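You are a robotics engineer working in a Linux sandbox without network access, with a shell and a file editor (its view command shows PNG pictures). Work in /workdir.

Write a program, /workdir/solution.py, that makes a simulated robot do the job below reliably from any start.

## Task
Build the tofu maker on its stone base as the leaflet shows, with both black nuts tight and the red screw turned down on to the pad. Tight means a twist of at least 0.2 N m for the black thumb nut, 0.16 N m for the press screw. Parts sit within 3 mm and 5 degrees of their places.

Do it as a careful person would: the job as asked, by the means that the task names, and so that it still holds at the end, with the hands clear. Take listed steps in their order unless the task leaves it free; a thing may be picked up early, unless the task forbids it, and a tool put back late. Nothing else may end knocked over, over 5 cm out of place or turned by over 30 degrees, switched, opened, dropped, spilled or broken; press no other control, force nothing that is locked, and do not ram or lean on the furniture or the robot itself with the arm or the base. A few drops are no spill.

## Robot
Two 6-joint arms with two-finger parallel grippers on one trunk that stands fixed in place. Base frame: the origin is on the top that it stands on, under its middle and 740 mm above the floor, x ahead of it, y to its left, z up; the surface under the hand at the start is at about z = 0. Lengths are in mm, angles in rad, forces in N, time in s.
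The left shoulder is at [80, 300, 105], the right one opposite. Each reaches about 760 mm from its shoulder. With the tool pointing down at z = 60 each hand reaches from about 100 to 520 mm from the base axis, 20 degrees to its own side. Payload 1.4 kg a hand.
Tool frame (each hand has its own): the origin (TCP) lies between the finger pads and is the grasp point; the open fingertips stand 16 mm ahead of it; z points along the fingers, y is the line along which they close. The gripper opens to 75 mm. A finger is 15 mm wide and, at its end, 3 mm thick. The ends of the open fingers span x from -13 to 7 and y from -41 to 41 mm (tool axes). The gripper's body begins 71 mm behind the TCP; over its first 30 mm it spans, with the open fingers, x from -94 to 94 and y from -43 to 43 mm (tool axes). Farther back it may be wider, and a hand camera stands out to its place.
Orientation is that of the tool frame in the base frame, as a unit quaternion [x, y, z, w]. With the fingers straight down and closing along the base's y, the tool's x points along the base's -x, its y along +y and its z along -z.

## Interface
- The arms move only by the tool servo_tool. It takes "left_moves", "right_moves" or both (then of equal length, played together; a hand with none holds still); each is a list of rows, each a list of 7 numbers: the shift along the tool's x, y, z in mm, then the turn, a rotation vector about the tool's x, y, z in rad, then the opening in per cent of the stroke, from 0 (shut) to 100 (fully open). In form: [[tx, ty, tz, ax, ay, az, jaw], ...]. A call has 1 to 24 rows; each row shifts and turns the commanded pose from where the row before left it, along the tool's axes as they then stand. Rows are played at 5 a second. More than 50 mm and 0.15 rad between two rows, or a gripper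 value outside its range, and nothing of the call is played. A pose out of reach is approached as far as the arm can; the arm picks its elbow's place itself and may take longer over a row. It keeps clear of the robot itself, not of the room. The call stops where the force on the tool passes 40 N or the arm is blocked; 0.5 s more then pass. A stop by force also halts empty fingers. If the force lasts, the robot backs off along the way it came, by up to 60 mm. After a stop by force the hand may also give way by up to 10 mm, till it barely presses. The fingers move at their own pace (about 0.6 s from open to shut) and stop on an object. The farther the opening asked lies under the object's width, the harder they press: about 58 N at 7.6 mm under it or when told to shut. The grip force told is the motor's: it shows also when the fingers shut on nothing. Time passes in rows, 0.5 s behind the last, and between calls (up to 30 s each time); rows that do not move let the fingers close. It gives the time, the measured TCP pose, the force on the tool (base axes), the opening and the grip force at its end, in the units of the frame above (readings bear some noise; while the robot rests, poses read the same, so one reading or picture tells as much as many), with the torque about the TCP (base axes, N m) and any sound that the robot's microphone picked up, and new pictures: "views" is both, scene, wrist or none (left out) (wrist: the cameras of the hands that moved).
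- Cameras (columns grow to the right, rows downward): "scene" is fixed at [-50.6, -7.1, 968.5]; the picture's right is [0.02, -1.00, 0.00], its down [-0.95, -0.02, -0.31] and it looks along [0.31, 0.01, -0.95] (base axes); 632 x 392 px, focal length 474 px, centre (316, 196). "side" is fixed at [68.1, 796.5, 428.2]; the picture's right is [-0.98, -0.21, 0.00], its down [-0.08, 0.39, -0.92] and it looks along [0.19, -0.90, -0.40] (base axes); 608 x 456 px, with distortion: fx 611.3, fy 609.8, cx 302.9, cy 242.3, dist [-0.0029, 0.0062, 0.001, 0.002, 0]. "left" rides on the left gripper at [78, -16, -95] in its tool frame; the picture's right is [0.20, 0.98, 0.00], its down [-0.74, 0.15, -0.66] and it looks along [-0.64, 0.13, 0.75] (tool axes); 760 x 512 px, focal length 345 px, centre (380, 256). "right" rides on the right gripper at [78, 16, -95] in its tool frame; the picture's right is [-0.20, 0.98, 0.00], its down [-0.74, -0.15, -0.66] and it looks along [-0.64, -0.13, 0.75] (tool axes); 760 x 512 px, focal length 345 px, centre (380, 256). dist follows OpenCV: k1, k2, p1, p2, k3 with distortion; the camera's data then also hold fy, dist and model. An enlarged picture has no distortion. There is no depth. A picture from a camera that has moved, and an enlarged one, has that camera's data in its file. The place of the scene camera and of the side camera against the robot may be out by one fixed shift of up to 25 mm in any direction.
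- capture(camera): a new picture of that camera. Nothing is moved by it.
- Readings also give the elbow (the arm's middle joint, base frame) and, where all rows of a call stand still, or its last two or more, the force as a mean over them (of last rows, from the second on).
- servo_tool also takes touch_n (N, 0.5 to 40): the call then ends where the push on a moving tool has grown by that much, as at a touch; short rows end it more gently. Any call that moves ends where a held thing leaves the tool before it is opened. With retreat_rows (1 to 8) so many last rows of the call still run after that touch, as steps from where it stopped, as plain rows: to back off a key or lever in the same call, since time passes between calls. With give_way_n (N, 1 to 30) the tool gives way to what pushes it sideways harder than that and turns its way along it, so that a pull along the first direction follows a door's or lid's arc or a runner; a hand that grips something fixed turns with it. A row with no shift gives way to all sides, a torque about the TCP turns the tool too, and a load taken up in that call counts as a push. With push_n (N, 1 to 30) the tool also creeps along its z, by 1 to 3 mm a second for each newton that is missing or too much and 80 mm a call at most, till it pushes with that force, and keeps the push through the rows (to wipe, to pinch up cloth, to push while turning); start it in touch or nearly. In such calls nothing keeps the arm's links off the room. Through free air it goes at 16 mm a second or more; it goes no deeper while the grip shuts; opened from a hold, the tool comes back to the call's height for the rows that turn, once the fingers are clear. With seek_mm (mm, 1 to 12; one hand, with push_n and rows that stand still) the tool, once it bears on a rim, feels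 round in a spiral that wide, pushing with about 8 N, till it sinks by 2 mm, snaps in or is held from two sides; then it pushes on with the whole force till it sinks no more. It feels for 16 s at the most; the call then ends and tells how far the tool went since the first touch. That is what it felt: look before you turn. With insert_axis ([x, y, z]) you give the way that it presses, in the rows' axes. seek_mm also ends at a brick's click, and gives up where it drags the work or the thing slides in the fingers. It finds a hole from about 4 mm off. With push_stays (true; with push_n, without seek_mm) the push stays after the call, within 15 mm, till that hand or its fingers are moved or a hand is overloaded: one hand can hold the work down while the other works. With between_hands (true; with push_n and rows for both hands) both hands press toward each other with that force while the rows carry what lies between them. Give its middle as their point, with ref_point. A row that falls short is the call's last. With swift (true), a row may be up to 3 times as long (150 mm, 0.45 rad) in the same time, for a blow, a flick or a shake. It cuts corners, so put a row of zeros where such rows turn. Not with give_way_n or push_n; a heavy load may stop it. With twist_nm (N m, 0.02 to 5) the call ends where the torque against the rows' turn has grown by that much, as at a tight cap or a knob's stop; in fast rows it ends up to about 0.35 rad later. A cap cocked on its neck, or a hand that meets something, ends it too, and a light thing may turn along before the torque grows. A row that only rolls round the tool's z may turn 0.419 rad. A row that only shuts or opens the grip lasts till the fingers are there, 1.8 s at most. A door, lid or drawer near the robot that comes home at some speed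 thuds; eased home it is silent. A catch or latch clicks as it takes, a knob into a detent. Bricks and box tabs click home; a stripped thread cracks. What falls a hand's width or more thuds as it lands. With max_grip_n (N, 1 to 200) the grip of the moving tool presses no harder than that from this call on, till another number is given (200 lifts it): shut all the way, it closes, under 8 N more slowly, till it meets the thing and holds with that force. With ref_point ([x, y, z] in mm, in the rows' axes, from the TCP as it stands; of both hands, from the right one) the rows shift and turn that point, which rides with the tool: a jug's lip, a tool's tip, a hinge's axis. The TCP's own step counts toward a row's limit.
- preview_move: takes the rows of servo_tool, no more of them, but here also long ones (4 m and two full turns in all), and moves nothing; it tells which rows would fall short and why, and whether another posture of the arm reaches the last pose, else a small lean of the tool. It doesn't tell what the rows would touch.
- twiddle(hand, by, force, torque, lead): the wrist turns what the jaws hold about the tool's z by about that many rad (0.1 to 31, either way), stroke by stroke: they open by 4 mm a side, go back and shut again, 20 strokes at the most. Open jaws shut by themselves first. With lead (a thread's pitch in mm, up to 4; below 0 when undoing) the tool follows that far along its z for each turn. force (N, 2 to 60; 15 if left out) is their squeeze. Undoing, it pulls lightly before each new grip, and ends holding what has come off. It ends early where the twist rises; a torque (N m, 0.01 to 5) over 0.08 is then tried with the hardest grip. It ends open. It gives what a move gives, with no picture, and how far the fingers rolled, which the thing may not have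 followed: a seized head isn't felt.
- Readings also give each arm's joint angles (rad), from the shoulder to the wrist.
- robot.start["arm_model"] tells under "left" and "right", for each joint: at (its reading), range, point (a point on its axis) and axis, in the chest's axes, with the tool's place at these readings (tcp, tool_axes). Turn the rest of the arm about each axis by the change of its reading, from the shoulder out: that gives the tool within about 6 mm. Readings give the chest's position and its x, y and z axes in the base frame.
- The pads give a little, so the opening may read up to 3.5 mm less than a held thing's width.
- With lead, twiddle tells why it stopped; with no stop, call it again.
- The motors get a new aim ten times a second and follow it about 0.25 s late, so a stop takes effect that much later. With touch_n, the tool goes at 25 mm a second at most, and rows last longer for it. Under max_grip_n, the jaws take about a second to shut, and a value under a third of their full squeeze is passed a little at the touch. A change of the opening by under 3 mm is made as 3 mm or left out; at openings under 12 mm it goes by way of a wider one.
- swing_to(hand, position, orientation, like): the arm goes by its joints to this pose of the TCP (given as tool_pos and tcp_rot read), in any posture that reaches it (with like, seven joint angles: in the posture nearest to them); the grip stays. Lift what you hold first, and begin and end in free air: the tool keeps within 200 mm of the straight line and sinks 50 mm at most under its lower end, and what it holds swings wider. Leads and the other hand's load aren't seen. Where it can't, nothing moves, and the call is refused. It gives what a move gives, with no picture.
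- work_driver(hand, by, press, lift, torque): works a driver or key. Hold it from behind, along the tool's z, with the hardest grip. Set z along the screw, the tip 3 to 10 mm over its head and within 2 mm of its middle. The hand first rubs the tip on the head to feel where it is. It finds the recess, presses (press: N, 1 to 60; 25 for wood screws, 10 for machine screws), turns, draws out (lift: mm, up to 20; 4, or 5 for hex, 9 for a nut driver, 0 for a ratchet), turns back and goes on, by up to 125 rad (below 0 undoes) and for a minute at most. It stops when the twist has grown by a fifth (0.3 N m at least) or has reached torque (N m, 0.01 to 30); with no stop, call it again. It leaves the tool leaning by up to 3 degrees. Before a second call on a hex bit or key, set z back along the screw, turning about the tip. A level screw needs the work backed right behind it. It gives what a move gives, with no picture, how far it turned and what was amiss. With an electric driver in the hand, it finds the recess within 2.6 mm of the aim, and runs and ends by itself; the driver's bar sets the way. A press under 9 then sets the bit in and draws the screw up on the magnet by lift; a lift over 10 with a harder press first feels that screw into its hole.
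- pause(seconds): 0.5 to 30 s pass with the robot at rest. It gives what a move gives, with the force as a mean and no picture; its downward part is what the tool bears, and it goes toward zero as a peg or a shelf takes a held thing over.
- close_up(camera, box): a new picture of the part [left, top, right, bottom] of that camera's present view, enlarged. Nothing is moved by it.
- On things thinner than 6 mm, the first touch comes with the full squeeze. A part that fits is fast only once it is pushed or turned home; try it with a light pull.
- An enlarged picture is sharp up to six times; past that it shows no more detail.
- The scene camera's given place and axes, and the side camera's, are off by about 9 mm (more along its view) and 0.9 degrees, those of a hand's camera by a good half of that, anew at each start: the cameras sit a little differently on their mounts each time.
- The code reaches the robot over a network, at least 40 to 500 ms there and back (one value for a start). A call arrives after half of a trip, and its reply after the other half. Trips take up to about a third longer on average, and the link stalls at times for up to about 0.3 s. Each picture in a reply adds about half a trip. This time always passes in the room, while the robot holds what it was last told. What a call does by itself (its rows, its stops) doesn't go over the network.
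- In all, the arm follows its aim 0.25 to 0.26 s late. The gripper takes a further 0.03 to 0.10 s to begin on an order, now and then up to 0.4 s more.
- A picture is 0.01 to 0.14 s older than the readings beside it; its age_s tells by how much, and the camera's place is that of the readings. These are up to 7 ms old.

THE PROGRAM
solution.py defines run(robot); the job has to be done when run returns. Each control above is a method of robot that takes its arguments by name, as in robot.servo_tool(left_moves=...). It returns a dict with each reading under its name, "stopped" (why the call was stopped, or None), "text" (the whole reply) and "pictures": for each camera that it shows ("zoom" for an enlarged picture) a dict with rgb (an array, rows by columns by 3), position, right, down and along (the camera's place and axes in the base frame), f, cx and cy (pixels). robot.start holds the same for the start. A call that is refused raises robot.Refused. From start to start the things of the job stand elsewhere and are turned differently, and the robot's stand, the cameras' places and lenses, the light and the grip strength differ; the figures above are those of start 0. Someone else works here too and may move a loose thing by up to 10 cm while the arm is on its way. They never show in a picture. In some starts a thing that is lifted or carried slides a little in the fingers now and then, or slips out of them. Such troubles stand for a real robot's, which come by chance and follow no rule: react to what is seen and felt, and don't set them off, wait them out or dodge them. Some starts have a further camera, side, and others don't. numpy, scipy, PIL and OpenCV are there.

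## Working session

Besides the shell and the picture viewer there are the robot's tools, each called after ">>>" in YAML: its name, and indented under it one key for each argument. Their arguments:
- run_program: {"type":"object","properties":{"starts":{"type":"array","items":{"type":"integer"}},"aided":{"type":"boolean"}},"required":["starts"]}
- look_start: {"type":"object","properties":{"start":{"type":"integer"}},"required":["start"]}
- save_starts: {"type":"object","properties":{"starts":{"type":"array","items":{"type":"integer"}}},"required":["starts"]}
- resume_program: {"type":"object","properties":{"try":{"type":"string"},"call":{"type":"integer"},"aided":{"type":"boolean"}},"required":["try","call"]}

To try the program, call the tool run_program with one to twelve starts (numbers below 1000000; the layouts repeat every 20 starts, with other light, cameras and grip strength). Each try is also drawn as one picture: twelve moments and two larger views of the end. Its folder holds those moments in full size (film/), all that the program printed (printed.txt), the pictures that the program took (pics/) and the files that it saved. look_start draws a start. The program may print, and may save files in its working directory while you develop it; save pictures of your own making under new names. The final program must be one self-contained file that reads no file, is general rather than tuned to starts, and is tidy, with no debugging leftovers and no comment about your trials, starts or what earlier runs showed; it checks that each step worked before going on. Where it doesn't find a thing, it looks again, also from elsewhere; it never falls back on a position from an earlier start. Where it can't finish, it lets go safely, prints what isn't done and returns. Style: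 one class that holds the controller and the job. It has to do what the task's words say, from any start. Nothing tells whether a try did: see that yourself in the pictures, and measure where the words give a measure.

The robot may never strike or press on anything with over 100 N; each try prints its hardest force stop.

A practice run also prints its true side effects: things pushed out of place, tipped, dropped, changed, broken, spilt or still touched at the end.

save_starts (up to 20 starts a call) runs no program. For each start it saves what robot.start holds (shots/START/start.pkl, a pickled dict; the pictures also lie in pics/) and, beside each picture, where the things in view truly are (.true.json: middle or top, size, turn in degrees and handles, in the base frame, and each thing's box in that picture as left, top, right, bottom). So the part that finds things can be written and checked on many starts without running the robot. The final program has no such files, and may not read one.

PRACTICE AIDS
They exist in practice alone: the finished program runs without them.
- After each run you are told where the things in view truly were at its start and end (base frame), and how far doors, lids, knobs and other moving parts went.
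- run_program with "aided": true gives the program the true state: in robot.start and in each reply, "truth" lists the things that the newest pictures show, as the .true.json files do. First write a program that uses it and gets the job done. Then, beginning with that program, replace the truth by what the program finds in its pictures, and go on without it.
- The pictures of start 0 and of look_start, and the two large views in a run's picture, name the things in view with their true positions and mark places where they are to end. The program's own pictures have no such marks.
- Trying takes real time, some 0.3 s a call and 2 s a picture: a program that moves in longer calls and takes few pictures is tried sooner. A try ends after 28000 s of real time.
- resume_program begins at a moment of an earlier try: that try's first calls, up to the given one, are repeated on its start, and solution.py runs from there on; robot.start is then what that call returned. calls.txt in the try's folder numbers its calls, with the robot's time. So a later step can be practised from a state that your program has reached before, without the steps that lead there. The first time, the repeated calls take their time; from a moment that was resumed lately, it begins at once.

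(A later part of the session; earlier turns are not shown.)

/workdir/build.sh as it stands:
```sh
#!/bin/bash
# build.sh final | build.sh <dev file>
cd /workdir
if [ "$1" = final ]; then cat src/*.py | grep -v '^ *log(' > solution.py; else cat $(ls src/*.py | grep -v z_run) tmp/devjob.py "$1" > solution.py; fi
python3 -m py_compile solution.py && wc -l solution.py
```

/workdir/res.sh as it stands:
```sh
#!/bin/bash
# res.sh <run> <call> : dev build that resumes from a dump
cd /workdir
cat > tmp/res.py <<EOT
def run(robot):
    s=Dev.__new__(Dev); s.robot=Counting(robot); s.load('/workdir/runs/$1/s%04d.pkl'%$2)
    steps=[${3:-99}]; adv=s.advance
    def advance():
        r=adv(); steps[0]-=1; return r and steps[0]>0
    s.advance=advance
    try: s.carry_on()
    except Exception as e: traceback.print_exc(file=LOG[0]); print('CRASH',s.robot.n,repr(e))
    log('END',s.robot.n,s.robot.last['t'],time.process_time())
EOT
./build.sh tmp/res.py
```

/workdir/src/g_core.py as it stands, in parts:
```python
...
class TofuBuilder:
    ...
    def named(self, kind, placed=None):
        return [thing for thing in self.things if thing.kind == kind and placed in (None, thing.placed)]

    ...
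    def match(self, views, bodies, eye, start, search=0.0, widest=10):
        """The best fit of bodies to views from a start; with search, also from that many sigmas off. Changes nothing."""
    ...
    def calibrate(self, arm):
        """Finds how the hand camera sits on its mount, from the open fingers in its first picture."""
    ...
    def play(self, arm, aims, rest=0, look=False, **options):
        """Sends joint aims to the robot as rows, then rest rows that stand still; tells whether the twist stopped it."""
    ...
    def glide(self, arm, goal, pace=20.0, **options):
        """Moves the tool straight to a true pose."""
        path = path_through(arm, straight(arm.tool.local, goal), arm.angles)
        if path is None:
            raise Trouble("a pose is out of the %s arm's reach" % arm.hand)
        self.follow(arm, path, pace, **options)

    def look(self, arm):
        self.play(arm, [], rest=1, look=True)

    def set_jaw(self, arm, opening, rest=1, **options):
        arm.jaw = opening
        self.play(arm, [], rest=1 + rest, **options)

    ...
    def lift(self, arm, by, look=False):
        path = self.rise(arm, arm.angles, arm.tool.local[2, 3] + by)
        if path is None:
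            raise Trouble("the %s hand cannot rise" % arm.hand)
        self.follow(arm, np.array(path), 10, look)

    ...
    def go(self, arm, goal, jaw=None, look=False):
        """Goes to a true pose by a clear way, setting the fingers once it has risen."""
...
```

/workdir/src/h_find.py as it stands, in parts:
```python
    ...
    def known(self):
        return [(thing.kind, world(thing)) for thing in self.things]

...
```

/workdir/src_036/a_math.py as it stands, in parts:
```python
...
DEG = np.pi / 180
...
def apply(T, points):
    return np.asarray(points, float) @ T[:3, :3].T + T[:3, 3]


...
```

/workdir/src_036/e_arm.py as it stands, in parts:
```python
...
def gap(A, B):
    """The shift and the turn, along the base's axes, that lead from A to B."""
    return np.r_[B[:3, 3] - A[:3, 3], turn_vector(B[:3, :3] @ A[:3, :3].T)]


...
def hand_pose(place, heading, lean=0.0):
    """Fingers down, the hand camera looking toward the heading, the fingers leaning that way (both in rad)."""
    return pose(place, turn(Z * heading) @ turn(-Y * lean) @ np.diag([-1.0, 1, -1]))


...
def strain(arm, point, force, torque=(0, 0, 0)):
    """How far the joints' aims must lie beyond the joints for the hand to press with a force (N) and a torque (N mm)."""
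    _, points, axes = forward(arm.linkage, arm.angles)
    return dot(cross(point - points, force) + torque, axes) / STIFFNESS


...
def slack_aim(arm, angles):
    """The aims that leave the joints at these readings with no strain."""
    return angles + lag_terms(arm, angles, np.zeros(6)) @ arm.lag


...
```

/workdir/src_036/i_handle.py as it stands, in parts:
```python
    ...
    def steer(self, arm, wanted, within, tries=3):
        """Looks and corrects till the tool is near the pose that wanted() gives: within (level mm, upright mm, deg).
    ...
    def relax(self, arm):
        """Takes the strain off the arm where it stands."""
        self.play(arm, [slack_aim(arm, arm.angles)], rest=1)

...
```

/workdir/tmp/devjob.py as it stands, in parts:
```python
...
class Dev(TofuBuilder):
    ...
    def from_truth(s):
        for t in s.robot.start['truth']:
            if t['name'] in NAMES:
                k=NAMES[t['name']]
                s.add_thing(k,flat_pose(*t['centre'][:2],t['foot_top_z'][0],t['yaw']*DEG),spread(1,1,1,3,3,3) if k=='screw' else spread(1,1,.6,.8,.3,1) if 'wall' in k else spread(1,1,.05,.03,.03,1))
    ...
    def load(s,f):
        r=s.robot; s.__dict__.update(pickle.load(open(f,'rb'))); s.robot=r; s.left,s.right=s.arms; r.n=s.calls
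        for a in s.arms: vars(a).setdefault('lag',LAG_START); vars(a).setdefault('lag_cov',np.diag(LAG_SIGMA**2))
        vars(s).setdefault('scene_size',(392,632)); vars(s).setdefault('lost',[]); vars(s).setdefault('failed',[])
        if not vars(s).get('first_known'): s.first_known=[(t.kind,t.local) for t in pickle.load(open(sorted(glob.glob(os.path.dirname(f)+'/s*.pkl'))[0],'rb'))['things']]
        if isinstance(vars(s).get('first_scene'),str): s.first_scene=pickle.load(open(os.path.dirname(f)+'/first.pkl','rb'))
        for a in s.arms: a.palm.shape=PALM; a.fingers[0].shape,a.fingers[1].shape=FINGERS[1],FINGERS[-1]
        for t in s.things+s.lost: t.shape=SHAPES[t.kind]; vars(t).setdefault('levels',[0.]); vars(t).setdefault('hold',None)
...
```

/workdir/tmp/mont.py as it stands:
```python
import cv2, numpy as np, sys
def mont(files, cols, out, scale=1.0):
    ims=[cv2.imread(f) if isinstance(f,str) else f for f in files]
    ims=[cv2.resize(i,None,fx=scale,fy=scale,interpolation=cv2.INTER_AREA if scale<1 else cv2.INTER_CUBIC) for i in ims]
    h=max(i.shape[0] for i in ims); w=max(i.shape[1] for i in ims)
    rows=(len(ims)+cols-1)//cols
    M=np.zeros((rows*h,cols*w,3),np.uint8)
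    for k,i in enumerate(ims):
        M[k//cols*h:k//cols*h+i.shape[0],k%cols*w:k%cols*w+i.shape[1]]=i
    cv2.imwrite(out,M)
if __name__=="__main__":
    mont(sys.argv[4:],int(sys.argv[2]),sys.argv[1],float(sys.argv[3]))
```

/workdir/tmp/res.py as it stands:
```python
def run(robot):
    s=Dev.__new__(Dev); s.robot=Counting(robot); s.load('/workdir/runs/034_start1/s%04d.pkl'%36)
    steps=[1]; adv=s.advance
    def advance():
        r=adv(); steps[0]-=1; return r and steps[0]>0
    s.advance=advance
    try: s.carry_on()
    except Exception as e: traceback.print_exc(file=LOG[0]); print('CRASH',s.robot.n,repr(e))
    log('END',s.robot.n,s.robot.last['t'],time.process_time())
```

```bash
cd /workdir && for s in 19 39 59 79 99 119 1019; do echo "== $s"; python3 - <<EOF
import json,glob,pickle
d=pickle.load(open('shots/$s/start.pkl','rb'))
print({k:d[k] for k in ('left_tool_pos','right_tool_pos','chest position')}, list(d['pictures']), d['pictures']['scene']['position'])
if $s in (19,39):
  seen={}
  for f in glob.glob('shots/$s/pics/*.true.json'):
    j=json.load(open(f))
    for t in (j if isinstance(j,list) else j.get('things',j)):
        seen[(t['name'],tuple(t['centre']))]=t
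  for k,t in sorted(seen.items()): print(k,t.get('yaw'),t.get('foot_top_z'))
EOF
done; ls shots/19/pics
```

```text
== 19
{'left_tool_pos': [396.5, 295.5, 112.4], 'right_tool_pos': [396.7, -295.1, 119.0], 'chest position': [-0.1, -0.1, 104.8]} ['scene', 'right', 'left', 'side'] [ 700.4   36.9 1429.1]
('black thumb nut', (452.0, 252.0, 8.0)) -164.0 [0.0, 16.0]
('black thumb nut', (456.0, 121.0, 8.0)) -163.0 [0.0, 16.0]
('cross beam', (518.0, 181.0, 10.0)) -178.0 [0.0, 20.0]
('drain plate', (418.0, 320.0, 6.0)) -180.0 [0.0, 12.0]
('drying rack', (259.0, 294.0, 10.0)) -99.0 [0.0, 20.0]
('long mould wall', (193.0, 305.0, 40.0)) -99.0 [10.0, 70.0]
('long mould wall', (237.0, 298.0, 40.0)) -99.0 [10.0, 70.0]
('press screw', (789.0, 267.0, 41.0)) 180.0 [6.0, 76.0]
('pressing board', (606.0, 430.0, 20.0)) -177.0 [0.0, 40.0]
('pressure pad', (418.0, 397.0, 8.0)) 163.0 [0.0, 16.0]
('screw stand', (789.0, 267.0, 16.0)) 180.0 [0.0, 32.0]
('short mould wall', (280.0, 291.0, 40.0)) -99.0 [10.0, 70.0]
('short mould wall', (324.0, 284.0, 40.0)) -99.0 [10.0, 70.0]
('tofu maker base', (614.0, 283.0, 88.0)) -179.0 [0.0, 176.0]
('tofu maker leaflet', (477.0, -15.0, 133.0)) 178.0 [0.0, 265.0]
== 39
{'left_tool_pos': [396.4, 295.3, 112.4], 'right_tool_pos': [396.8, -294.9, 118.9], 'chest position': [-0.2, 0.1, 104.9]} ['scene', 'right', 'left', 'side'] [ 566.9  650.7 1368.3]
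('black thumb nut', (452.0, 252.0, 8.0)) -164.0 [0.0, 16.0]
('black thumb nut', (456.0, 121.0, 8.0)) -163.0 [0.0, 16.0]
('cross beam', (518.0, 181.0, 10.0)) -178.0 [0.0, 20.0]
('drain plate', (418.0, 320.0, 6.0)) -180.0 [0.0, 12.0]
('drying rack', (259.0, 294.0, 10.0)) -99.0 [0.0, 20.0]
('long mould wall', (193.0, 305.0, 40.0)) -99.0 [10.0, 70.0]
('long mould wall', (237.0, 298.0, 40.0)) -99.0 [10.0, 70.0]
('press screw', (789.0, 267.0, 41.0)) 180.0 [6.0, 76.0]
('pressing board', (606.0, 430.0, 20.0)) -177.0 [0.0, 40.0]
('pressure pad', (418.0, 397.0, 8.0)) 163.0 [0.0, 16.0]
('screw stand', (789.0, 267.0, 16.0)) 180.0 [0.0, 32.0]
('short mould wall', (280.0, 291.0, 40.0)) -99.0 [10.0, 70.0]
('short mould wall', (324.0, 284.0, 40.0)) -99.0 [10.0, 70.0]
('tofu maker base', (614.0, 283.0, 88.0)) -179.0 [0.0, 176.0]
('tofu maker leaflet', (477.0, -15.0, 133.0)) 178.0 [0.0, 265.0]
== 59
{'left_tool_pos': [396.8, 295.5, 112.5], 'right_tool_pos': [397.1, -294.8, 119.0], 'chest position': [-0.1, -0.1, 105.1]} ['scene', 'right', 'left', 'side'] [ 578.7  509.8 1045.8]
== 79
{'left_tool_pos': [396.6, 295.4, 112.5], 'right_tool_pos': [397.0, -295.1, 119.2], 'chest position': [0.1, 0.1, 105.0]} ['scene', 'right', 'left', 'side'] [ 781.7  125.  1057. ]
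== 99
{'left_tool_pos': [396.9, 295.4, 112.7], 'right_tool_pos': [397.0, -294.9, 119.0], 'chest position': [0.0, -0.1, 105.0]} ['scene', 'right', 'left', 'side'] [ 729.    98.1 1430.2]
== 119
{'left_tool_pos': [396.6, 295.6, 112.2], 'right_tool_pos': [396.9, -295.2, 119.0], 'chest position': [0.1, 0.0, 104.8]} ['scene', 'right', 'left', 'side'] [ 674.8  118.2 1084.9]
== 1019
{'left_tool_pos': [396.5, 295.2, 112.4], 'right_tool_pos': [396.9, -295.0, 118.8], 'chest position': [-0.1, -0.1, 105.1]} ['scene', 'right', 'left', 'side'] [ 736.4  104.8 1068.9]
000_left.json
000_left.png
000_left.true.json
000_right.json
000_right.png
000_right.true.json
000_scene.json
000_scene.png
000_scene.true.json
000_side.json
000_side.png
000_side.true.json
```

>>> look_start:
  start: 19

```text
t: 0.0
left_tool_pos: [396.5, 295.5, 112.4]
left_tcp_rot: [-0.002, 1.0, -0.004, -0.008]
left_wrist_force: [-1.0, 0.7, -0.7]
left_ft_torque: [0.04, 0.01, 0.03]
left_opening: 74.9
left_grip_force: 0.2
left_joint angles: [0.009, 0.44, 0.0, 1.34, 1.379, 1.564, 0.012]
left_elbow: [191.9, 299.1, 343.8]
right_tool_pos: [396.7, -295.1, 119.0]
right_tcp_rot: [0.0, 1.0, 0.004, -0.017]
right_wrist_force: [-0.3, 1.0, 0.0]
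right_ft_torque: [0.04, 0.0, 0.0]
right_opening: 74.9
right_grip_force: 0.1
right_joint angles: [0.009, 0.459, 0.0, 1.288, 1.426, 1.562, 0.009]
right_elbow: [197.1, -299.1, 341.9]
chest position: [-0.1, -0.1, 104.8]
chest axes: [[1.0, 0.0, 0.0], [0.0, 1.0, 0.0], [0.0, 0.0, 1.0]]
pictures: runs/037_start19/pics/000_scene.png, runs/037_start19/pics/000_right.png, runs/037_start19/pics/000_left.png, runs/037_start19/pics/000_side.png
```

```bash
cd /workdir && python3 - <<'EOF'
import cv2,numpy as np
ims=[cv2.imread(f'shots/{s}/pics/000_scene.png') for s in (19,39,59,79)]
ims=[cv2.resize(i,None,fx=1.25,fy=1.25) for i in ims]
cv2.imwrite('tmp/m.png',np.vstack([np.hstack(ims[:2]),np.hstack(ims[2:])]))
import pickle
d=pickle.load(open('shots/19/start.pkl','rb'))
for k,v in d['arm_model']['left'].items(): print(k,np.round(v,3).tolist())
EOF
```

```text
at [0.009, 0.439, 0.0, 1.34, 1.378, 1.564, 0.012]
range [[-2.583, 3.019], [-1.536, 2.059], [0.0, 0.0], [0.035, 3.054], [-1.536, 1.536], [0.035, 3.107], [-2.059, 2.059]]
point [[60.0, 300.0, -40.9], [80.0, 299.8, 0.0], [80.0, 299.8, 0.0], [192.3, 298.8, 239.0], [444.4, 296.6, 246.8], [482.7, 296.3, 172.2], [442.6, 296.4, 137.5]]
axis [[0.0, 0.0, -1.0], [0.009, 1.0, 0.0], [0.0, 0.0, 0.0], [0.009, 1.0, 0.0], [0.009, 1.0, 0.0], [1.0, -0.009, -0.016], [0.016, 0.006, 1.0]]Traceback (most recent call last):
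  File "<stdin>", line 7, in <module>
    return _wrapfunc(a, 'round', decimals=decimals, out=out)
    return _wrapit(obj, method, *args, **kwds)
    result = getattr(arr, method)(*args, **kwds)
numpy._core._exceptions._UFuncOutputCastingError: Cannot cast ufunc 'multiply' output from dtype('float64') to dtype('bool') with casting rule 'same_kind'
```

View /workdir/tmp/m.png

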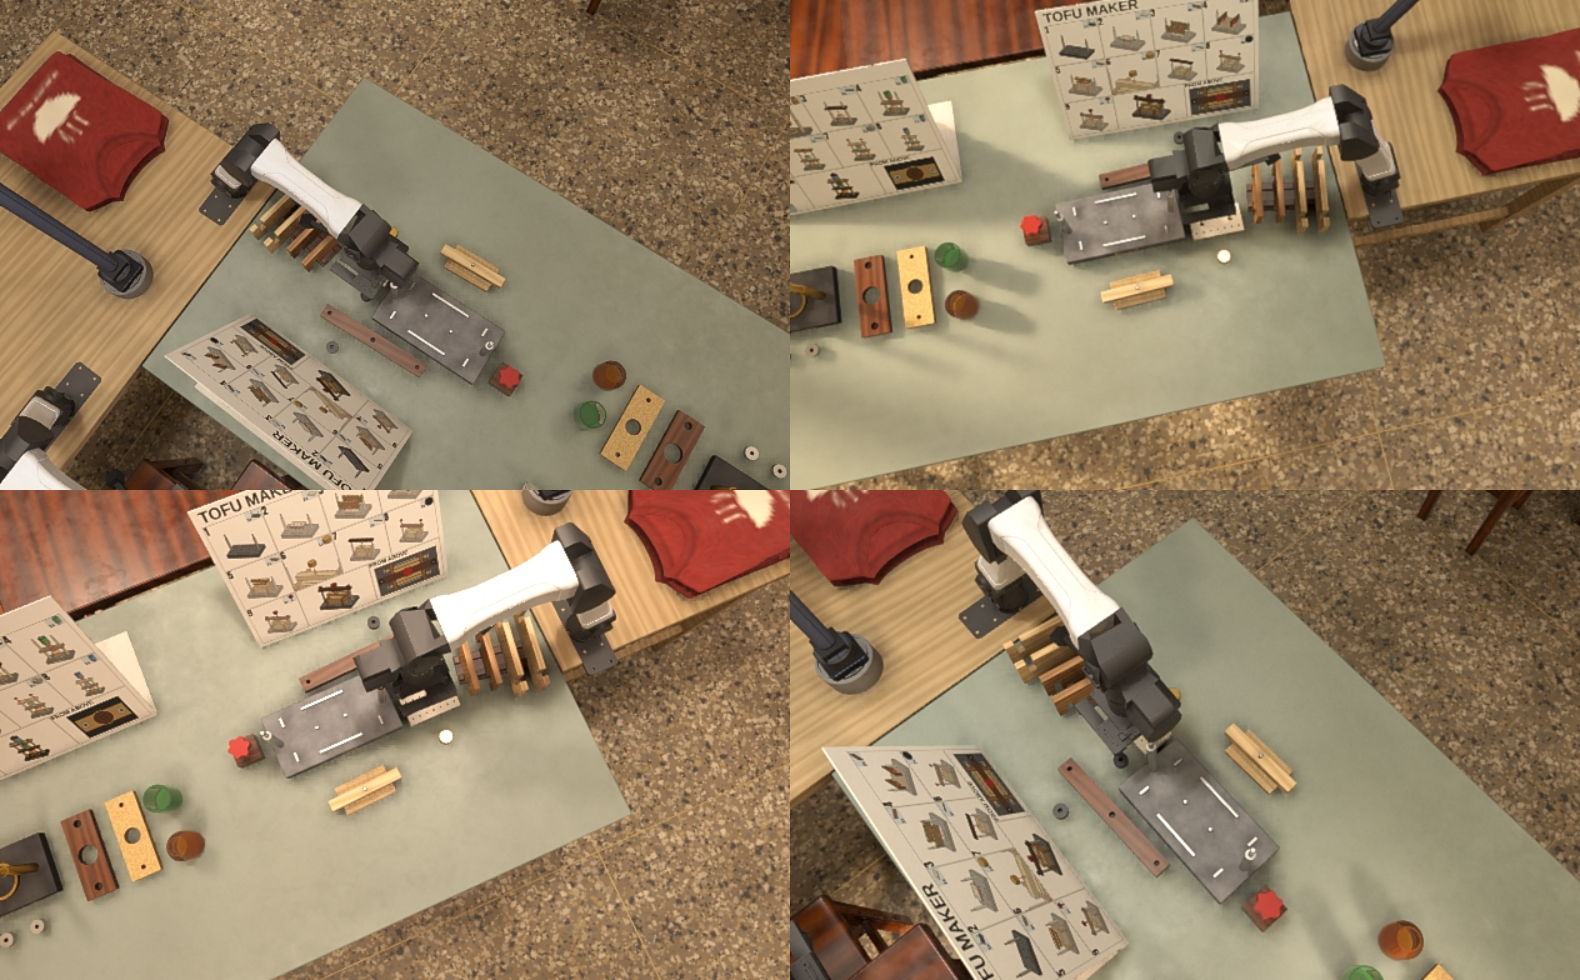

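View /workdir/runs/037_start19/pics/000_side.png

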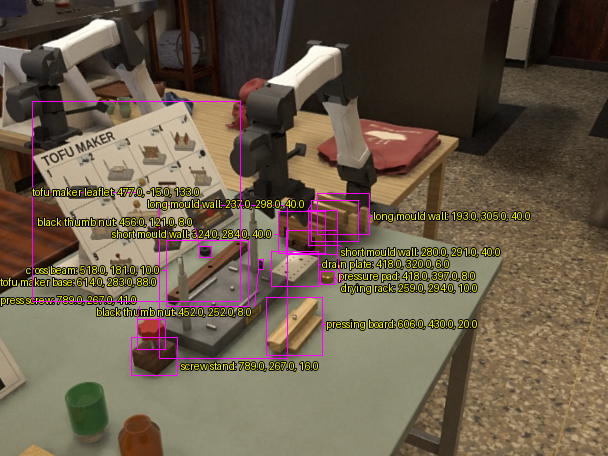

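```bash
cd /workdir && for f in $(grep -l "slipped out" runs/0{27,29,30,31,32,33,34,35}_*/log.txt 2>/dev/null); do python3 - "$f" <<'EOF'
import sys,re
L=open(sys.argv[1]).read().split('\n')
for i,l in enumerate(L):
    if 'slipped out' in l and l.startswith('TROUBLE'):
        j=max(k for k in range(i) if L[k].startswith('PICK'))
        at=[x for x in L[j:i] if re.match(r'#\d+ \w+ at',x)]
        held=[k for k in range(j,i) if ' held ' in L[k]]
        print(sys.argv[1].split('/')[1],l[8:60],'|',L[j][5:50],'| looks',len(held),'| last',at[-1].split('miss')[0] if at else '')
EOF
done; grep -l SLID runs/0{29,32,34}_*/log.txt | tr '\n' ' '
```

```text
029_start63 83 the long wall slipped out of the right hand | right long wall [ 245.3 -309.6   10.6] | looks 2 | last #82 right at [ 244.9 -310.7   96.1] 
032_start122 45 the plate slipped out of the left hand | left plate [209.1 -61.7  -0. ] | looks 1 | last #43 left at [208.9 -60.   19. ] 
032_start126 106 the long wall slipped out of the right hand | right long wall [ 235.4 -312.2   10.5] | looks 2 | last #105 right at [ 233.9 -312.3   98.2] 
032_start127 21 the plate slipped out of the left hand | left plate [214.2 -35.   -0. ] | looks 2 | last #20 left at [332.8 128.4 222.7] 
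032_start138 299 the pad slipped out of the left hand | left pad [208.8 -30.7  -0. ] | looks 2 | last #298 left at [206.8 -28.6  49.3] 
034_start0 19 the plate slipped out of the right hand | right plate [ 266.2 -114.7   -0. ] | looks 2 | last #18 right at [ 266.2 -118.   128.3] 
034_start0 152 the long wall slipped out of the left hand | left long wall [211.3   4.    0. ] | looks 2 | last #151 left at [209.6   4.   86.2] 
034_start0 233 the long wall slipped out of the right hand | right long wall [ 392.8 -306.3   10.4] | looks 2 | last #232 right at [ 391.5 -307.    94.4] 
034_start0 778 the screw slipped out of the left hand | left screw [292.9 334.7   5.4] | looks 2 | last #777 left at [290.3 336.8 105.8] 
035_start1 51 the plate slipped out of the left hand | left plate [343.8 122.7  38.9] | looks 2 | last #50 left at [348.1 177.4  90.8] 
runs/029_start66/log.txt runs/029_start72/log.txt runs/032_start122/log.txt runs/032_start123/log.txt runs/032_start125/log.txt runs/032_start126/log.txt runs/032_start132/log.txt runs/032_start135/log.txt runs/034_start10/log.txt runs/034_start9/log.txt 
```

```bash
cd /workdir && grep -v -E "hunt|guess|seen" runs/035_start1/log.txt | cut -c1-190 | head -60; cat tmp/t7.py
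```

```text
#37 left at [393.2  48.9 134.2] miss [-0.2 -0.6  6.3 -0.7 -1.  -0.1] F [ 3.2 -2.1 -0.1]
#38 left at [330.8 141.8 140.3] miss [ 0.9  0.5  0.3 -0.1 -0.1 -0.1] F [ 2.1 -2.5  1.1]
INSPECT plate 0.89 143 [-0.  -0.7  0.6 -0.5  0.5 -0. ] [0.89]
#39 left at [268.6  80.  115.4] miss [ 0.5 -0.4 -0.8 -0.2 -0.1  0.3] F [ 0.9 -1.3  1.3]
INSPECT plate 0.89 254 [ 0.  -0.7  0.6 -0.3  0.2  0. ] [0.89]
INSTALL plate call 39 t 112.3 cpu 2
turn plan 0 [23.6, 25.6, 25.1, 27.4, 35.0]
MOVE plate left 60 35.0 [57.4  0.  21.4] (array([217.6, -90.6,   0. ]), array([0., 0., 1.]))
PICK left plate [343.8 122.7  38.9]
#40 left at [267.7  80.  165.9] miss [ 0.6 -0.4 -0.3 -0.1 -0.1  0.2] F [-1.7  3.5 -2.5]
#41 left at [354.4 191.1 165. ] miss [ 0.7 -1.7  0.6 -0.2 -0.1 -0.1] F [-1.3  0.1 -0.5]
#42 left at [356.9 189.7 108.3] miss [-0.7 -0.5  0.  -0.2  0.1 -0.2] F [-4.1  0.6 -1.5]
#43 left at [353.3 185.7  83.8] miss [-1.   1.   0.  -0.   0.2  0.1] F [-0.6  0.1  1.9]
#44 left at [348.2 180.   61.5] miss [-1.3  0.  -2.3  0.3  0.3  0.2] F [2.9 0.5 4. ]
#45 left at [348.  179.8  61.5] miss [-0.5 -0.1 -2.3 -0.1  0.2 -0.1] F [2.4 1.  5.2]
#46 left at [347.9 179.5  61.4] miss [-0.9  0.1 -2.1  0.   0.5 -0.4] F [2.  0.7 5.5]
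#47 left at [347.9 179.7  61.4] miss [-0.3 -0.2 -2.3 -0.   0.3 -0.3] F [0.  2.1 5.4]
#48 left at [348.  179.5  61.3] miss [-1.   0.2 -2.1 -0.   0.4 -0.2] F [1.  1.8 7.2]
  #50 held plate 0.87 op 58.4 grip 52.0 [-0.3  0.   0.1  0.1 -0.2  0.4] (0 1 0 tilt13) 
#50 left at [348.1 177.4  90.8] miss [-0.1 -0.1  3.9 -0.  -0.3  0.3] F [-1.4 -0.6 -2.7]
  #51 TEXT ['stopped in row 5 (left hand): the held thing left the tool; the commanded pose is now the measured one']
TROUBLE 51 the plate slipped out of the left hand
#52 left at [350.4 177.5 225.9] miss [-1.4  0.4 -0.9  0.2  0.4  0.1] F [1.7 0.  1.3]
#53 left at [290.  371.6 226. ] miss [-0.1 -1.4 -1.  -0.   0.2  0.1] F [3.3 0.6 3.1]
Traceback (most recent call last):
  File "solution.py", line 2504, in run
    try: s.carry_on()
         ~~~~~~~~~~^^
  File "solution.py", line 2497, in carry_on
    s.build()
    ~~~~~~~^^
  File "solution.py", line 2378, in build
    if all(self.persist(self.advance) for _ in range(2 * len(KIT))):
       ~~~^^^^^^^^^^^^^^^^^^^^^^^^^^^^^^^^^^^^^^^^^^^^^^^^^^^^^^^^^
  File "solution.py", line 2378, in <genexpr>
    if all(self.persist(self.advance) for _ in range(2 * len(KIT))):
           ~~~~~~~~~~~~^^^^^^^^^^^^^^
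  File "solution.py", line 2360, in persist
    return action()
  File "solution.py", line 2502, in advance
    r=adv(); steps[0]-=1; return r and steps[0]>0
  File "solution.py", line 2472, in advance
    return super().advance()
           ~~~~~~~~~~~~~~~^^
  File "solution.py", line 2350, in advance
    self.take_stock()
    ~~~~~~~~~~~~~~~^^
  File "solution.py", line 1821, in take_stock
    self.recover(self.lost[0])
    ~~~~~~~~~~~~^^^^^^^^^^^^^^
  File "solution.py", line 1780, in recover
    scene = self.changes(thing.kind)
  File "solution.py", line 1725, in changes
    scene = self.marked(self.scene_view(), kind)
                        ~~~~~~~~~~~~~~~^^
  File "solution.py", line 1583, in scene_view
    high, wide = (size // 2 for size in self.robot.start["pictures"]["scene"]["rgb"].shape[:2])
                                        ~~~~~~~~~~~~~~~~~~~~~~~~~~~~^^^^^^^^^
KeyError: 'scene'
END 53 151.8 14.608269657
from dev import *
SAVE[0]=False; LOG[0]=sys.stdout
def walk(s,thing,place):
    t0=time.time(); out=[]
    try:
        for _ in range(5):
            m=s.plan_fetch(thing,place())
            if m.spot is None: out.append(f'final {m.arm.hand[0]} {m.hold.cost:.0f}'); break
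            a=thing.local@m.hold.take@m.hold.grip; b=m.spot@m.hold.grip
            lean=lambda t:int(np.degrees(np.arctan2(-t[2,0],-t[2,2])))
            out.append(f'{m.arm.hand[0]} w{m.hold.width:.0f} {lean(a)}>{lean(b)} tip{apply(m.hold.grip,Z*16).round()} @{m.spot[0,3]:.0f},{m.spot[1,3]:.0f} c{m.cost:.0f}'); thing.local=m.spot
    except Trouble as e: out.append('FAIL')
    return ' | '.join(out)+' %.0fs'%(time.time()-t0)
if __name__=='__main__':
  for f in sys.argv[1:]:
    s=load_state(0,f+'.pkl'); s.mark_surroundings(); kind,place=s.next_step()
    thing=min(s.named(kind,False),key=lambda t:(t.hold is None,t.local[2,2])); print(f,kind,d6(between(s.on_base(0,0,0),thing.local)))
    print(walk(s,thing,place))
```

```bash
cd /workdir && cat tmp/dev.py | head -70 && cat tmp/t5.py
```

```text
import pickle,sys,glob,json,time,os
_src=''.join(open(_f).read() for _f in sorted(glob.glob('/workdir/src/*.py'))+['/workdir/tmp/devjob.py'] if 'z_run' not in _f)
open('/workdir/tmp/all.py','w').write(_src); exec(compile(_src,'/workdir/tmp/all.py','exec'))
from mont import mont
def load_start(k):
    s=pickle.load(open(f'/workdir/shots/{k}/start.pkl','rb'))
    tr={}
    for f in sorted(glob.glob(f'/workdir/shots/{k}/pics/*.true.json')):
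        for t in json.load(open(f))['things']: tr[(t['name'],*t['centre'])]=t
    s['truth']=list(tr.values()); return s
class FakeRobot:
    Refused=Exception
    def __init__(s,st): s.start=st
def load_state(k,f):
    s=Dev(FakeRobot(load_start(k))); s.load('/workdir/runs/'+f); return s
class Refused(Exception): pass
class Diverged(BaseException): pass
def read_rec(run):
    out=[]; f=open(f'/workdir/runs/{run}/rec.pkl','rb'); files={}
    for p in sorted(glob.glob(f'/workdir/runs/{run}/pics/*.png'),key=lambda p:int(os.path.basename(p).split('_')[0])): files.setdefault(os.path.basename(p)[:-4].split('_')[1],[]).append(p)
    while True:
        try: e=pickle.load(f)
        except EOFError: return out
        if isinstance(e[2],dict):
            for c,p in e[2]['pictures'].items(): p['file']=files[c].pop(0)
        out.append(e)
def with_rgb(r): return dict(r,pictures={c:dict(p,rgb=cv2.imread(p['file'])[...,::-1].copy()) for c,p in r['pictures'].items()})
class Replay:
    """Gives the recorded replies whatever is asked; raises Diverged when the calls differ by more than tol."""
    Refused=Refused
    def __init__(s,run,at=0,until=10**9,tol=5.0): s.rec=read_rec(run); s.start=with_rgb(s.rec[0][2]); s.i=at; s.until=until; s.tol=tol
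    def __getattr__(s,k):
        def g(**kw):
            s.i+=1
            if s.i>=len(s.rec) or s.i>s.until: raise Diverged('end')
            m,a,r=s.rec[s.i]
            if m!=k or set(a)!=set(kw): raise Diverged(f'call {s.i}: {m} {list(a)} vs {k} {list(kw)}')
            for key in a:
                if key.endswith('moves') and np.abs(np.sum(a[key],0)-np.sum(kw[key],0))[:3].max()>s.tol: raise Diverged(f'call {s.i} rows differ')
            if isinstance(r,str): raise Refused(r)
            return with_rgb(r)
        return g
def replay(run,state=None,until=10**9,tol=5.0,out=sys.stdout):
    SAVE[0]=False; LOG[0]=out
    s=Dev(Replay(run,state or 0,until,tol))
    try:
        if state: s.load(f'/workdir/runs/{run}/s{state:04d}.pkl'); s.carry_on()
        else: s.build()
    except Diverged as e: print('DIVERGED',e)
    return s
from dev import *
SAVE[0]=False; LOG[0]=open('/dev/null','w')
rng=np.random.default_rng(int(sys.argv[1]))
STATES={'plate':'138/s0011','long wall':'138/s0033','short wall':'138/s0163','board':'138/s0264','pad':'138/s0291','beam':'120/','nut':'120/','screw':'120/'}
def state(kind):
    run=rng.choice([120,121,123,124,125,132,133,135])
    for f in sorted(glob.glob(f'/workdir/runs/032_start{run}/s*.pkl')):
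        s=load_state(0,f[14:]); st=s.next_step()
        if st and st[0]==kind: s.mark_surroundings(); return s,st[1]
for spec in sys.argv[2:]:
    kind,side,n=spec.split(':'); kind=kind.replace('_',' ')
    for _ in range(int(n)):
        s,place=state(kind); thing=s.named(kind,False)[0]; R=SIDES[int(side)]
        rest=pose(-Z*(thing.shape.skin@R[2]).min(),R)
        while True:
            T=flat_pose(rng.uniform(150,430),rng.uniform(-300,350),0,rng.uniform(0,6.3))@rest
            if s.free_spots(thing,[T]): break
        thing.local=T; t0=time.time(); out=[]
        try:
            for _ in range(5):
                m=s.plan_fetch(thing,place())
                if m.spot is None: out.append(f'final {m.arm.hand[0]} {m.hold.cost:.0f}'); break
                a=thing.local@m.hold.take@m.hold.grip; b=m.spot@m.hold.grip
                lean=lambda t:int(np.degrees(np.arctan2(-t[2,0],-t[2,2])))
                out.append(f'{m.arm.hand[0]} w{m.hold.width:.0f} {lean(a)}>{lean(b)} tip{apply(a,Z*16)[2]:.0f}/{apply(b,Z*16)[2]:.0f} @{m.spot[0,3]:.0f},{m.spot[1,3]:.0f} c{m.cost:.0f}'); thing.local=m.spot
        except Trouble as e: out.append('FAIL')
        print(kind,side,T[:2,3].round().astype(int),int(yaw_of(T@inverse(rest))/DEG),' | '.join(out),'%.0fs'%(time.time()-t0),flush=True)
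```

```bash
cd /workdir && ./res.sh 034_start1 36 2
```

```text
2507 solution.py
```

>>> resume_program:
  try: "034_start1"
  call: 36
  aided: true

```text
start 1: the program ran to its end; ended at 322 s after 96 calls; force stops 0; side effects: none; picture: runs/038_start1/film.png
truly, at the start (base frame, mm): tofu maker base middle [331.0, 126.0, 88.0], turned -90.0 degrees; drain plate middle [260.0, -80.0, 6.0], turned -102.0 degrees; long mould wall middle [324.0, -277.0, 40.0], turned -2.0 degrees; short mould wall middle [327.0, -189.0, 40.0], turned -2.0 degrees; long mould wall middle [323.0, -321.0, 40.0], turned -2.0 degrees; short mould wall middle [325.0, -233.0, 40.0], turned -2.0 degrees; pressing board middle [185.0, 210.0, 20.0], turned -74.0 degrees; pressure pad middle [181.0, -17.0, 8.0], turned -82.0 degrees; cross beam middle [449.0, 133.0, 10.0], turned -89.0 degrees; black thumb nut middle [405.0, -52.0, 8.0], turned -109.0 degrees; black thumb nut middle [456.0, -91.0, 8.0], turned -97.0 degrees; press screw middle [365.0, 339.0, 41.0], turned -98.0 degrees; screw stand middle [365.0, 339.0, 16.0], turned -98.0 degrees; drying rack middle [325.0, -255.0, 10.0], turned -2.0 degrees; green leaf glass middle [305.0, 460.0, 38.0], turned -90.0 degrees; amber tea flask middle [210.0, 460.0, 33.0], turned -90.0 degrees
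truly, at the end (base frame, mm): tofu maker base middle [331.0, 126.0, 88.0], turned -90.0 degrees; drain plate middle [332.0, 126.0, 38.0], turned -90.0 degrees; long mould wall middle [294.0, 127.0, 62.0], turned 90.0 degrees; short mould wall middle [327.0, -189.0, 40.0], turned -1.0 degrees; long mould wall middle [323.0, -321.0, 40.0], turned -2.0 degrees; short mould wall middle [325.0, -233.0, 40.0], turned -2.0 degrees; pressing board middle [185.0, 210.0, 20.0], turned -74.0 degrees; pressure pad middle [181.0, -17.0, 8.0], turned -82.0 degrees; cross beam middle [449.0, 133.0, 10.0], turned -89.0 degrees; black thumb nut middle [405.0, -52.0, 8.0], turned -109.0 degrees; black thumb nut middle [456.0, -91.0, 8.0], turned -97.0 degrees; press screw middle [365.0, 339.0, 41.0], turned -98.0 degrees; green leaf glass middle [305.0, 460.0, 38.0], turned -90.0 degrees; screw stand middle [365.0, 339.0, 16.0], turned -98.0 degrees; amber tea flask middle [210.0, 460.0, 33.0], turned -90.0 degrees; drying rack middle [325.0, -255.0, 10.0], turned -2.0 degrees
The tofu maker is built.
```

```bash
cd /workdir && cat > tmp/t8.py <<'EOF'
def run(robot):
    s=Dev(robot)
    for a in s.arms: s.calibrate(a)
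    s.from_truth(); s.first_known=s.known()
    arm=s.left; base=s.named('base')[0]
    post=apply(base.local,(-108,0,0)); post=post if post[1]>130 else apply(base.local,(108,0,0))
    at=lambda z,dx=0:hand_pose((post[0]+dx,post[1],z),0,15*DEG)
    s.go(arm,at(215),50,look=True); s.look(arm)
    s.steer(arm,lambda:at(185),(2,3,2)); s.steer(arm,lambda:at(135),(2,3,2))
    s.set_jaw(arm,0,rest=3); print('op',arm.opening)
    try:
        for k in range(1,9):
            s.glide(arm,at(135,-4*k),3,free=False); print(k,arm.tool.local[:3,3],arm.force)
            if np.linalg.norm(arm.force)>26: break
    except Trouble as e: print(e)
    s.relax(arm); s.set_jaw(arm,60,rest=3); s.lift(arm,70)
EOF
./build.sh tmp/t8.py
```

```text
2514 solution.py
```

>>> run_program:
  starts: [0]
  aided: true

```text
start 0: the program ran to its end; ended at 34 s after 16 calls; force stops 0; side effects: none; picture: runs/039_start0/film.png
truly, at the start (base frame, mm): tofu maker base middle [345.0, 143.0, 88.0], turned -88.0 degrees; drain plate middle [265.0, -114.0, 6.0], turned -78.0 degrees; long mould wall middle [397.0, -263.0, 40.0], turned -8.0 degrees; short mould wall middle [409.0, -176.0, 40.0], turned -8.0 degrees; long mould wall middle [391.0, -306.0, 40.0], turned -8.0 degrees; short mould wall middle [403.0, -219.0, 40.0], turned -8.0 degrees; pressing board middle [181.0, 194.0, 20.0], turned -127.0 degrees; pressure pad middle [187.0, -120.0, 8.0], turned -113.0 degrees; cross beam middle [461.0, 176.0, 10.0], turned -91.0 degrees; black thumb nut middle [340.0, -32.0, 8.0], turned -119.0 degrees; black thumb nut middle [424.0, -75.0, 8.0], turned -83.0 degrees; press screw middle [293.0, 334.0, 41.0], turned -129.0 degrees; drying rack middle [400.0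, -241.0, 10.0], turned -8.0 degrees; screw stand middle [293.0, 334.0, 16.0], turned -129.0 degrees; green leaf glass middle [305.0, 460.0, 38.0], turned -90.0 degrees; amber tea flask middle [210.0, 460.0, 33.0], turned -90.0 degrees
truly, at the end (base frame, mm): tofu maker base middle [345.0, 143.0, 88.0], turned -88.0 degrees; drain plate middle [265.0, -114.0, 6.0], turned -78.0 degrees; long mould wall middle [397.0, -263.0, 40.0], turned -8.0 degrees; short mould wall middle [409.0, -176.0, 40.0], turned -8.0 degrees; long mould wall middle [391.0, -306.0, 40.0], turned -8.0 degrees; short mould wall middle [403.0, -219.0, 40.0], turned -8.0 degrees; pressing board middle [181.0, 194.0, 20.0], turned -127.0 degrees; pressure pad middle [187.0, -120.0, 8.0], turned -113.0 degrees; cross beam middle [461.0, 176.0, 10.0], turned -91.0 degrees; black thumb nut middle [340.0, -32.0, 8.0], turned -119.0 degrees; black thumb nut middle [424.0, -75.0, 8.0], turned -83.0 degrees; press screw middle [293.0, 334.0, 41.0], turned -129.0 degrees; drying rack middle [400.0, -241.0, 10.0], turned -8.0 degrees; screw stand middle [293.0, 334.0, 16.0], turned -129.0 degrees; green leaf glass middle [305.0, 460.0, 38.0], turned -90.0 degrees; amber tea flask middle [210.0, 460.0, 33.0], turned -90.0 degrees
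op 14.6
1 [341.7 250.3 135.8] [4.5 0.5 3.2]
2 [341.3 250.1 136. ] [ 4.6 -1.7  0.4]
3 [341.  249.6 135.8] [6.2 1.7 1.6]
4 [340.7 249.6 135.9] [7.5 2.  1.3]
5 [339.6 249.6 135.9] [6.8 1.7 0.3]
6 [339.4 249.6 135.9] [8.  0.6 0.9]
7 [339.2 249.5 135.9] [ 9.2  0.9 -0.2]
8 [338.8 249.3 135.7] [ 8.1  2.7 -0.2]
```

```bash
cd /workdir && python3 - <<'EOF'
s=open('tmp/t8.py').read()
s=s.replace("s.glide(arm,at(135,-4*k),3,free=False)","s.play(arm,[slack_aim(arm,q0)+strain(arm,p0,-X*(4*k+d)) for d in (-2,0)],rest=2)")
s=s.replace("    try:\n","    q0,p0=arm.angles,arm.tool.local[:3,3]\n    try:\n").replace(">26",">30")
open('tmp/t8.py','w').write(s)
EOF
./build.sh tmp/t8.py
```

```text
2515 solution.py
```

>>> run_program:
  starts: [0]
  aided: true

```text
start 0: the program ran to its end; ended at 28 s after 16 calls; force stops 0; side effects: none; picture: runs/040_start0/film.png
truly, at the start (base frame, mm): tofu maker base middle [345.0, 143.0, 88.0], turned -88.0 degrees; drain plate middle [265.0, -114.0, 6.0], turned -78.0 degrees; long mould wall middle [397.0, -263.0, 40.0], turned -8.0 degrees; short mould wall middle [409.0, -176.0, 40.0], turned -8.0 degrees; long mould wall middle [391.0, -306.0, 40.0], turned -8.0 degrees; short mould wall middle [403.0, -219.0, 40.0], turned -8.0 degrees; pressing board middle [181.0, 194.0, 20.0], turned -127.0 degrees; pressure pad middle [187.0, -120.0, 8.0], turned -113.0 degrees; cross beam middle [461.0, 176.0, 10.0], turned -91.0 degrees; black thumb nut middle [340.0, -32.0, 8.0], turned -119.0 degrees; black thumb nut middle [424.0, -75.0, 8.0], turned -83.0 degrees; press screw middle [293.0, 334.0, 41.0], turned -129.0 degrees; drying rack middle [400.0, -241.0, 10.0], turned -8.0 degrees; screw stand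 middle [293.0, 334.0, 16.0], turned -129.0 degrees; green leaf glass middle [305.0, 460.0, 38.0], turned -90.0 degrees; amber tea flask middle [210.0, 460.0, 33.0], turned -90.0 degrees
truly, at the end (base frame, mm): tofu maker base middle [345.0, 143.0, 88.0], turned -88.0 degrees; drain plate middle [265.0, -114.0, 6.0], turned -78.0 degrees; long mould wall middle [397.0, -263.0, 40.0], turned -8.0 degrees; short mould wall middle [409.0, -176.0, 40.0], turned -8.0 degrees; long mould wall middle [391.0, -306.0, 40.0], turned -8.0 degrees; short mould wall middle [403.0, -219.0, 40.0], turned -8.0 degrees; pressing board middle [181.0, 194.0, 20.0], turned -127.0 degrees; pressure pad middle [187.0, -120.0, 8.0], turned -113.0 degrees; cross beam middle [461.0, 176.0, 10.0], turned -91.0 degrees; black thumb nut middle [340.0, -32.0, 8.0], turned -119.0 degrees; black thumb nut middle [424.0, -75.0, 8.0], turned -83.0 degrees; press screw middle [293.0, 334.0, 41.0], turned -129.0 degrees; drying rack middle [400.0, -241.0, 10.0], turned -8.0 degrees; screw stand middle [293.0, 334.0, 16.0], turned -129.0 degrees; green leaf glass middle [305.0, 460.0, 38.0], turned -90.0 degrees; amber tea flask middle [210.0, 460.0, 33.0], turned -90.0 degrees
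op 14.6
1 [342.6 250.5 136. ] [1.8 0.5 1.4]
2 [341.8 250.2 135.9] [ 2.7 -0.3  1.4]
3 [341.  250.4 135.9] [ 5.5 -0.4  5.4]
4 [340.  250.  135.5] [6.8 0.9 5.3]
5 [339.8 249.6 135.4] [7.8 0.4 6.6]
6 [339.4 249.6 135.1] [9.6 1.1 7.8]
7 [339.2 249.6 135.1] [9.4 2.3 7.4]
8 [338.6 249.2 134.8] [11.1  1.2  9.2]
```

```bash
cd /workdir && python3 - <<'EOF'
s=open('tmp/t8.py').read()
s=s.replace("-X*(4*k+d)) for d in (-2,0)","-X*(25+9*k+d)) for d in (-6,-3,0)").replace("arm.force)\n            if","arm.force,gap(arm.tool.local,arm.command)[:3])\n            if")
open('tmp/t8.py','w').write(s)
EOF
./build.sh tmp/t8.py
```

```text
2515 solution.py
```

>>> run_program:
  starts: [0]
  aided: true

```text
start 0: the program ran to its end; ended at 26 s after 14 calls; force stops 0; side effects: none; picture: runs/041_start0/film.png
truly, at the start (base frame, mm): tofu maker base middle [345.0, 143.0, 88.0], turned -88.0 degrees; drain plate middle [265.0, -114.0, 6.0], turned -78.0 degrees; long mould wall middle [397.0, -263.0, 40.0], turned -8.0 degrees; short mould wall middle [409.0, -176.0, 40.0], turned -8.0 degrees; long mould wall middle [391.0, -306.0, 40.0], turned -8.0 degrees; short mould wall middle [403.0, -219.0, 40.0], turned -8.0 degrees; pressing board middle [181.0, 194.0, 20.0], turned -127.0 degrees; pressure pad middle [187.0, -120.0, 8.0], turned -113.0 degrees; cross beam middle [461.0, 176.0, 10.0], turned -91.0 degrees; black thumb nut middle [340.0, -32.0, 8.0], turned -119.0 degrees; black thumb nut middle [424.0, -75.0, 8.0], turned -83.0 degrees; press screw middle [293.0, 334.0, 41.0], turned -129.0 degrees; drying rack middle [400.0, -241.0, 10.0], turned -8.0 degrees; screw stand middle [293.0, 334.0, 16.0], turned -129.0 degrees; green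 leaf glass middle [305.0, 460.0, 38.0], turned -90.0 degrees; amber tea flask middle [210.0, 460.0, 33.0], turned -90.0 degrees
truly, at the end (base frame, mm): tofu maker base middle [345.0, 143.0, 88.0], turned -88.0 degrees; drain plate middle [265.0, -114.0, 6.0], turned -78.0 degrees; long mould wall middle [397.0, -263.0, 40.0], turned -8.0 degrees; short mould wall middle [409.0, -176.0, 40.0], turned -8.0 degrees; long mould wall middle [391.0, -306.0, 40.0], turned -8.0 degrees; short mould wall middle [403.0, -219.0, 40.0], turned -8.0 degrees; pressing board middle [181.0, 194.0, 20.0], turned -127.0 degrees; pressure pad middle [187.0, -120.0, 8.0], turned -113.0 degrees; cross beam middle [461.0, 176.0, 10.0], turned -91.0 degrees; black thumb nut middle [340.0, -32.0, 8.0], turned -119.0 degrees; black thumb nut middle [424.0, -75.0, 8.0], turned -83.0 degrees; press screw middle [293.0, 334.0, 41.0], turned -129.0 degrees; drying rack middle [400.0, -241.0, 10.0], turned -8.0 degrees; screw stand middle [293.0, 334.0, 16.0], turned -129.0 degrees; green leaf glass middle [305.0, 460.0, 38.0], turned -90.0 degrees; amber tea flask middle [210.0, 460.0, 33.0], turned -90.0 degrees
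op 14.6
1 [337.9 248.6 134.4] [11.3  3.9 10.3] [-70.7  -9.8 -14.8]
2 [337.4 248.2 134.1] [12.5  3.  11.8] [-89.8 -11.8 -15.9]
3 [335.2 248.1 132.2] [16.1  2.3 12.7] [-107.3  -13.5  -13.9]
4 [333.9 247.6 132.2] [18.5  5.2 15. ] [-124.7  -14.4  -12.7]
5 [332.3 247.1 132.2] [20.1  5.4 16.5] [-141.7  -15.9   -9.8]
the left arm was stopped: stopped in row 4 (left hand): the arm was blocked; the commanded pose is now the measured one
```

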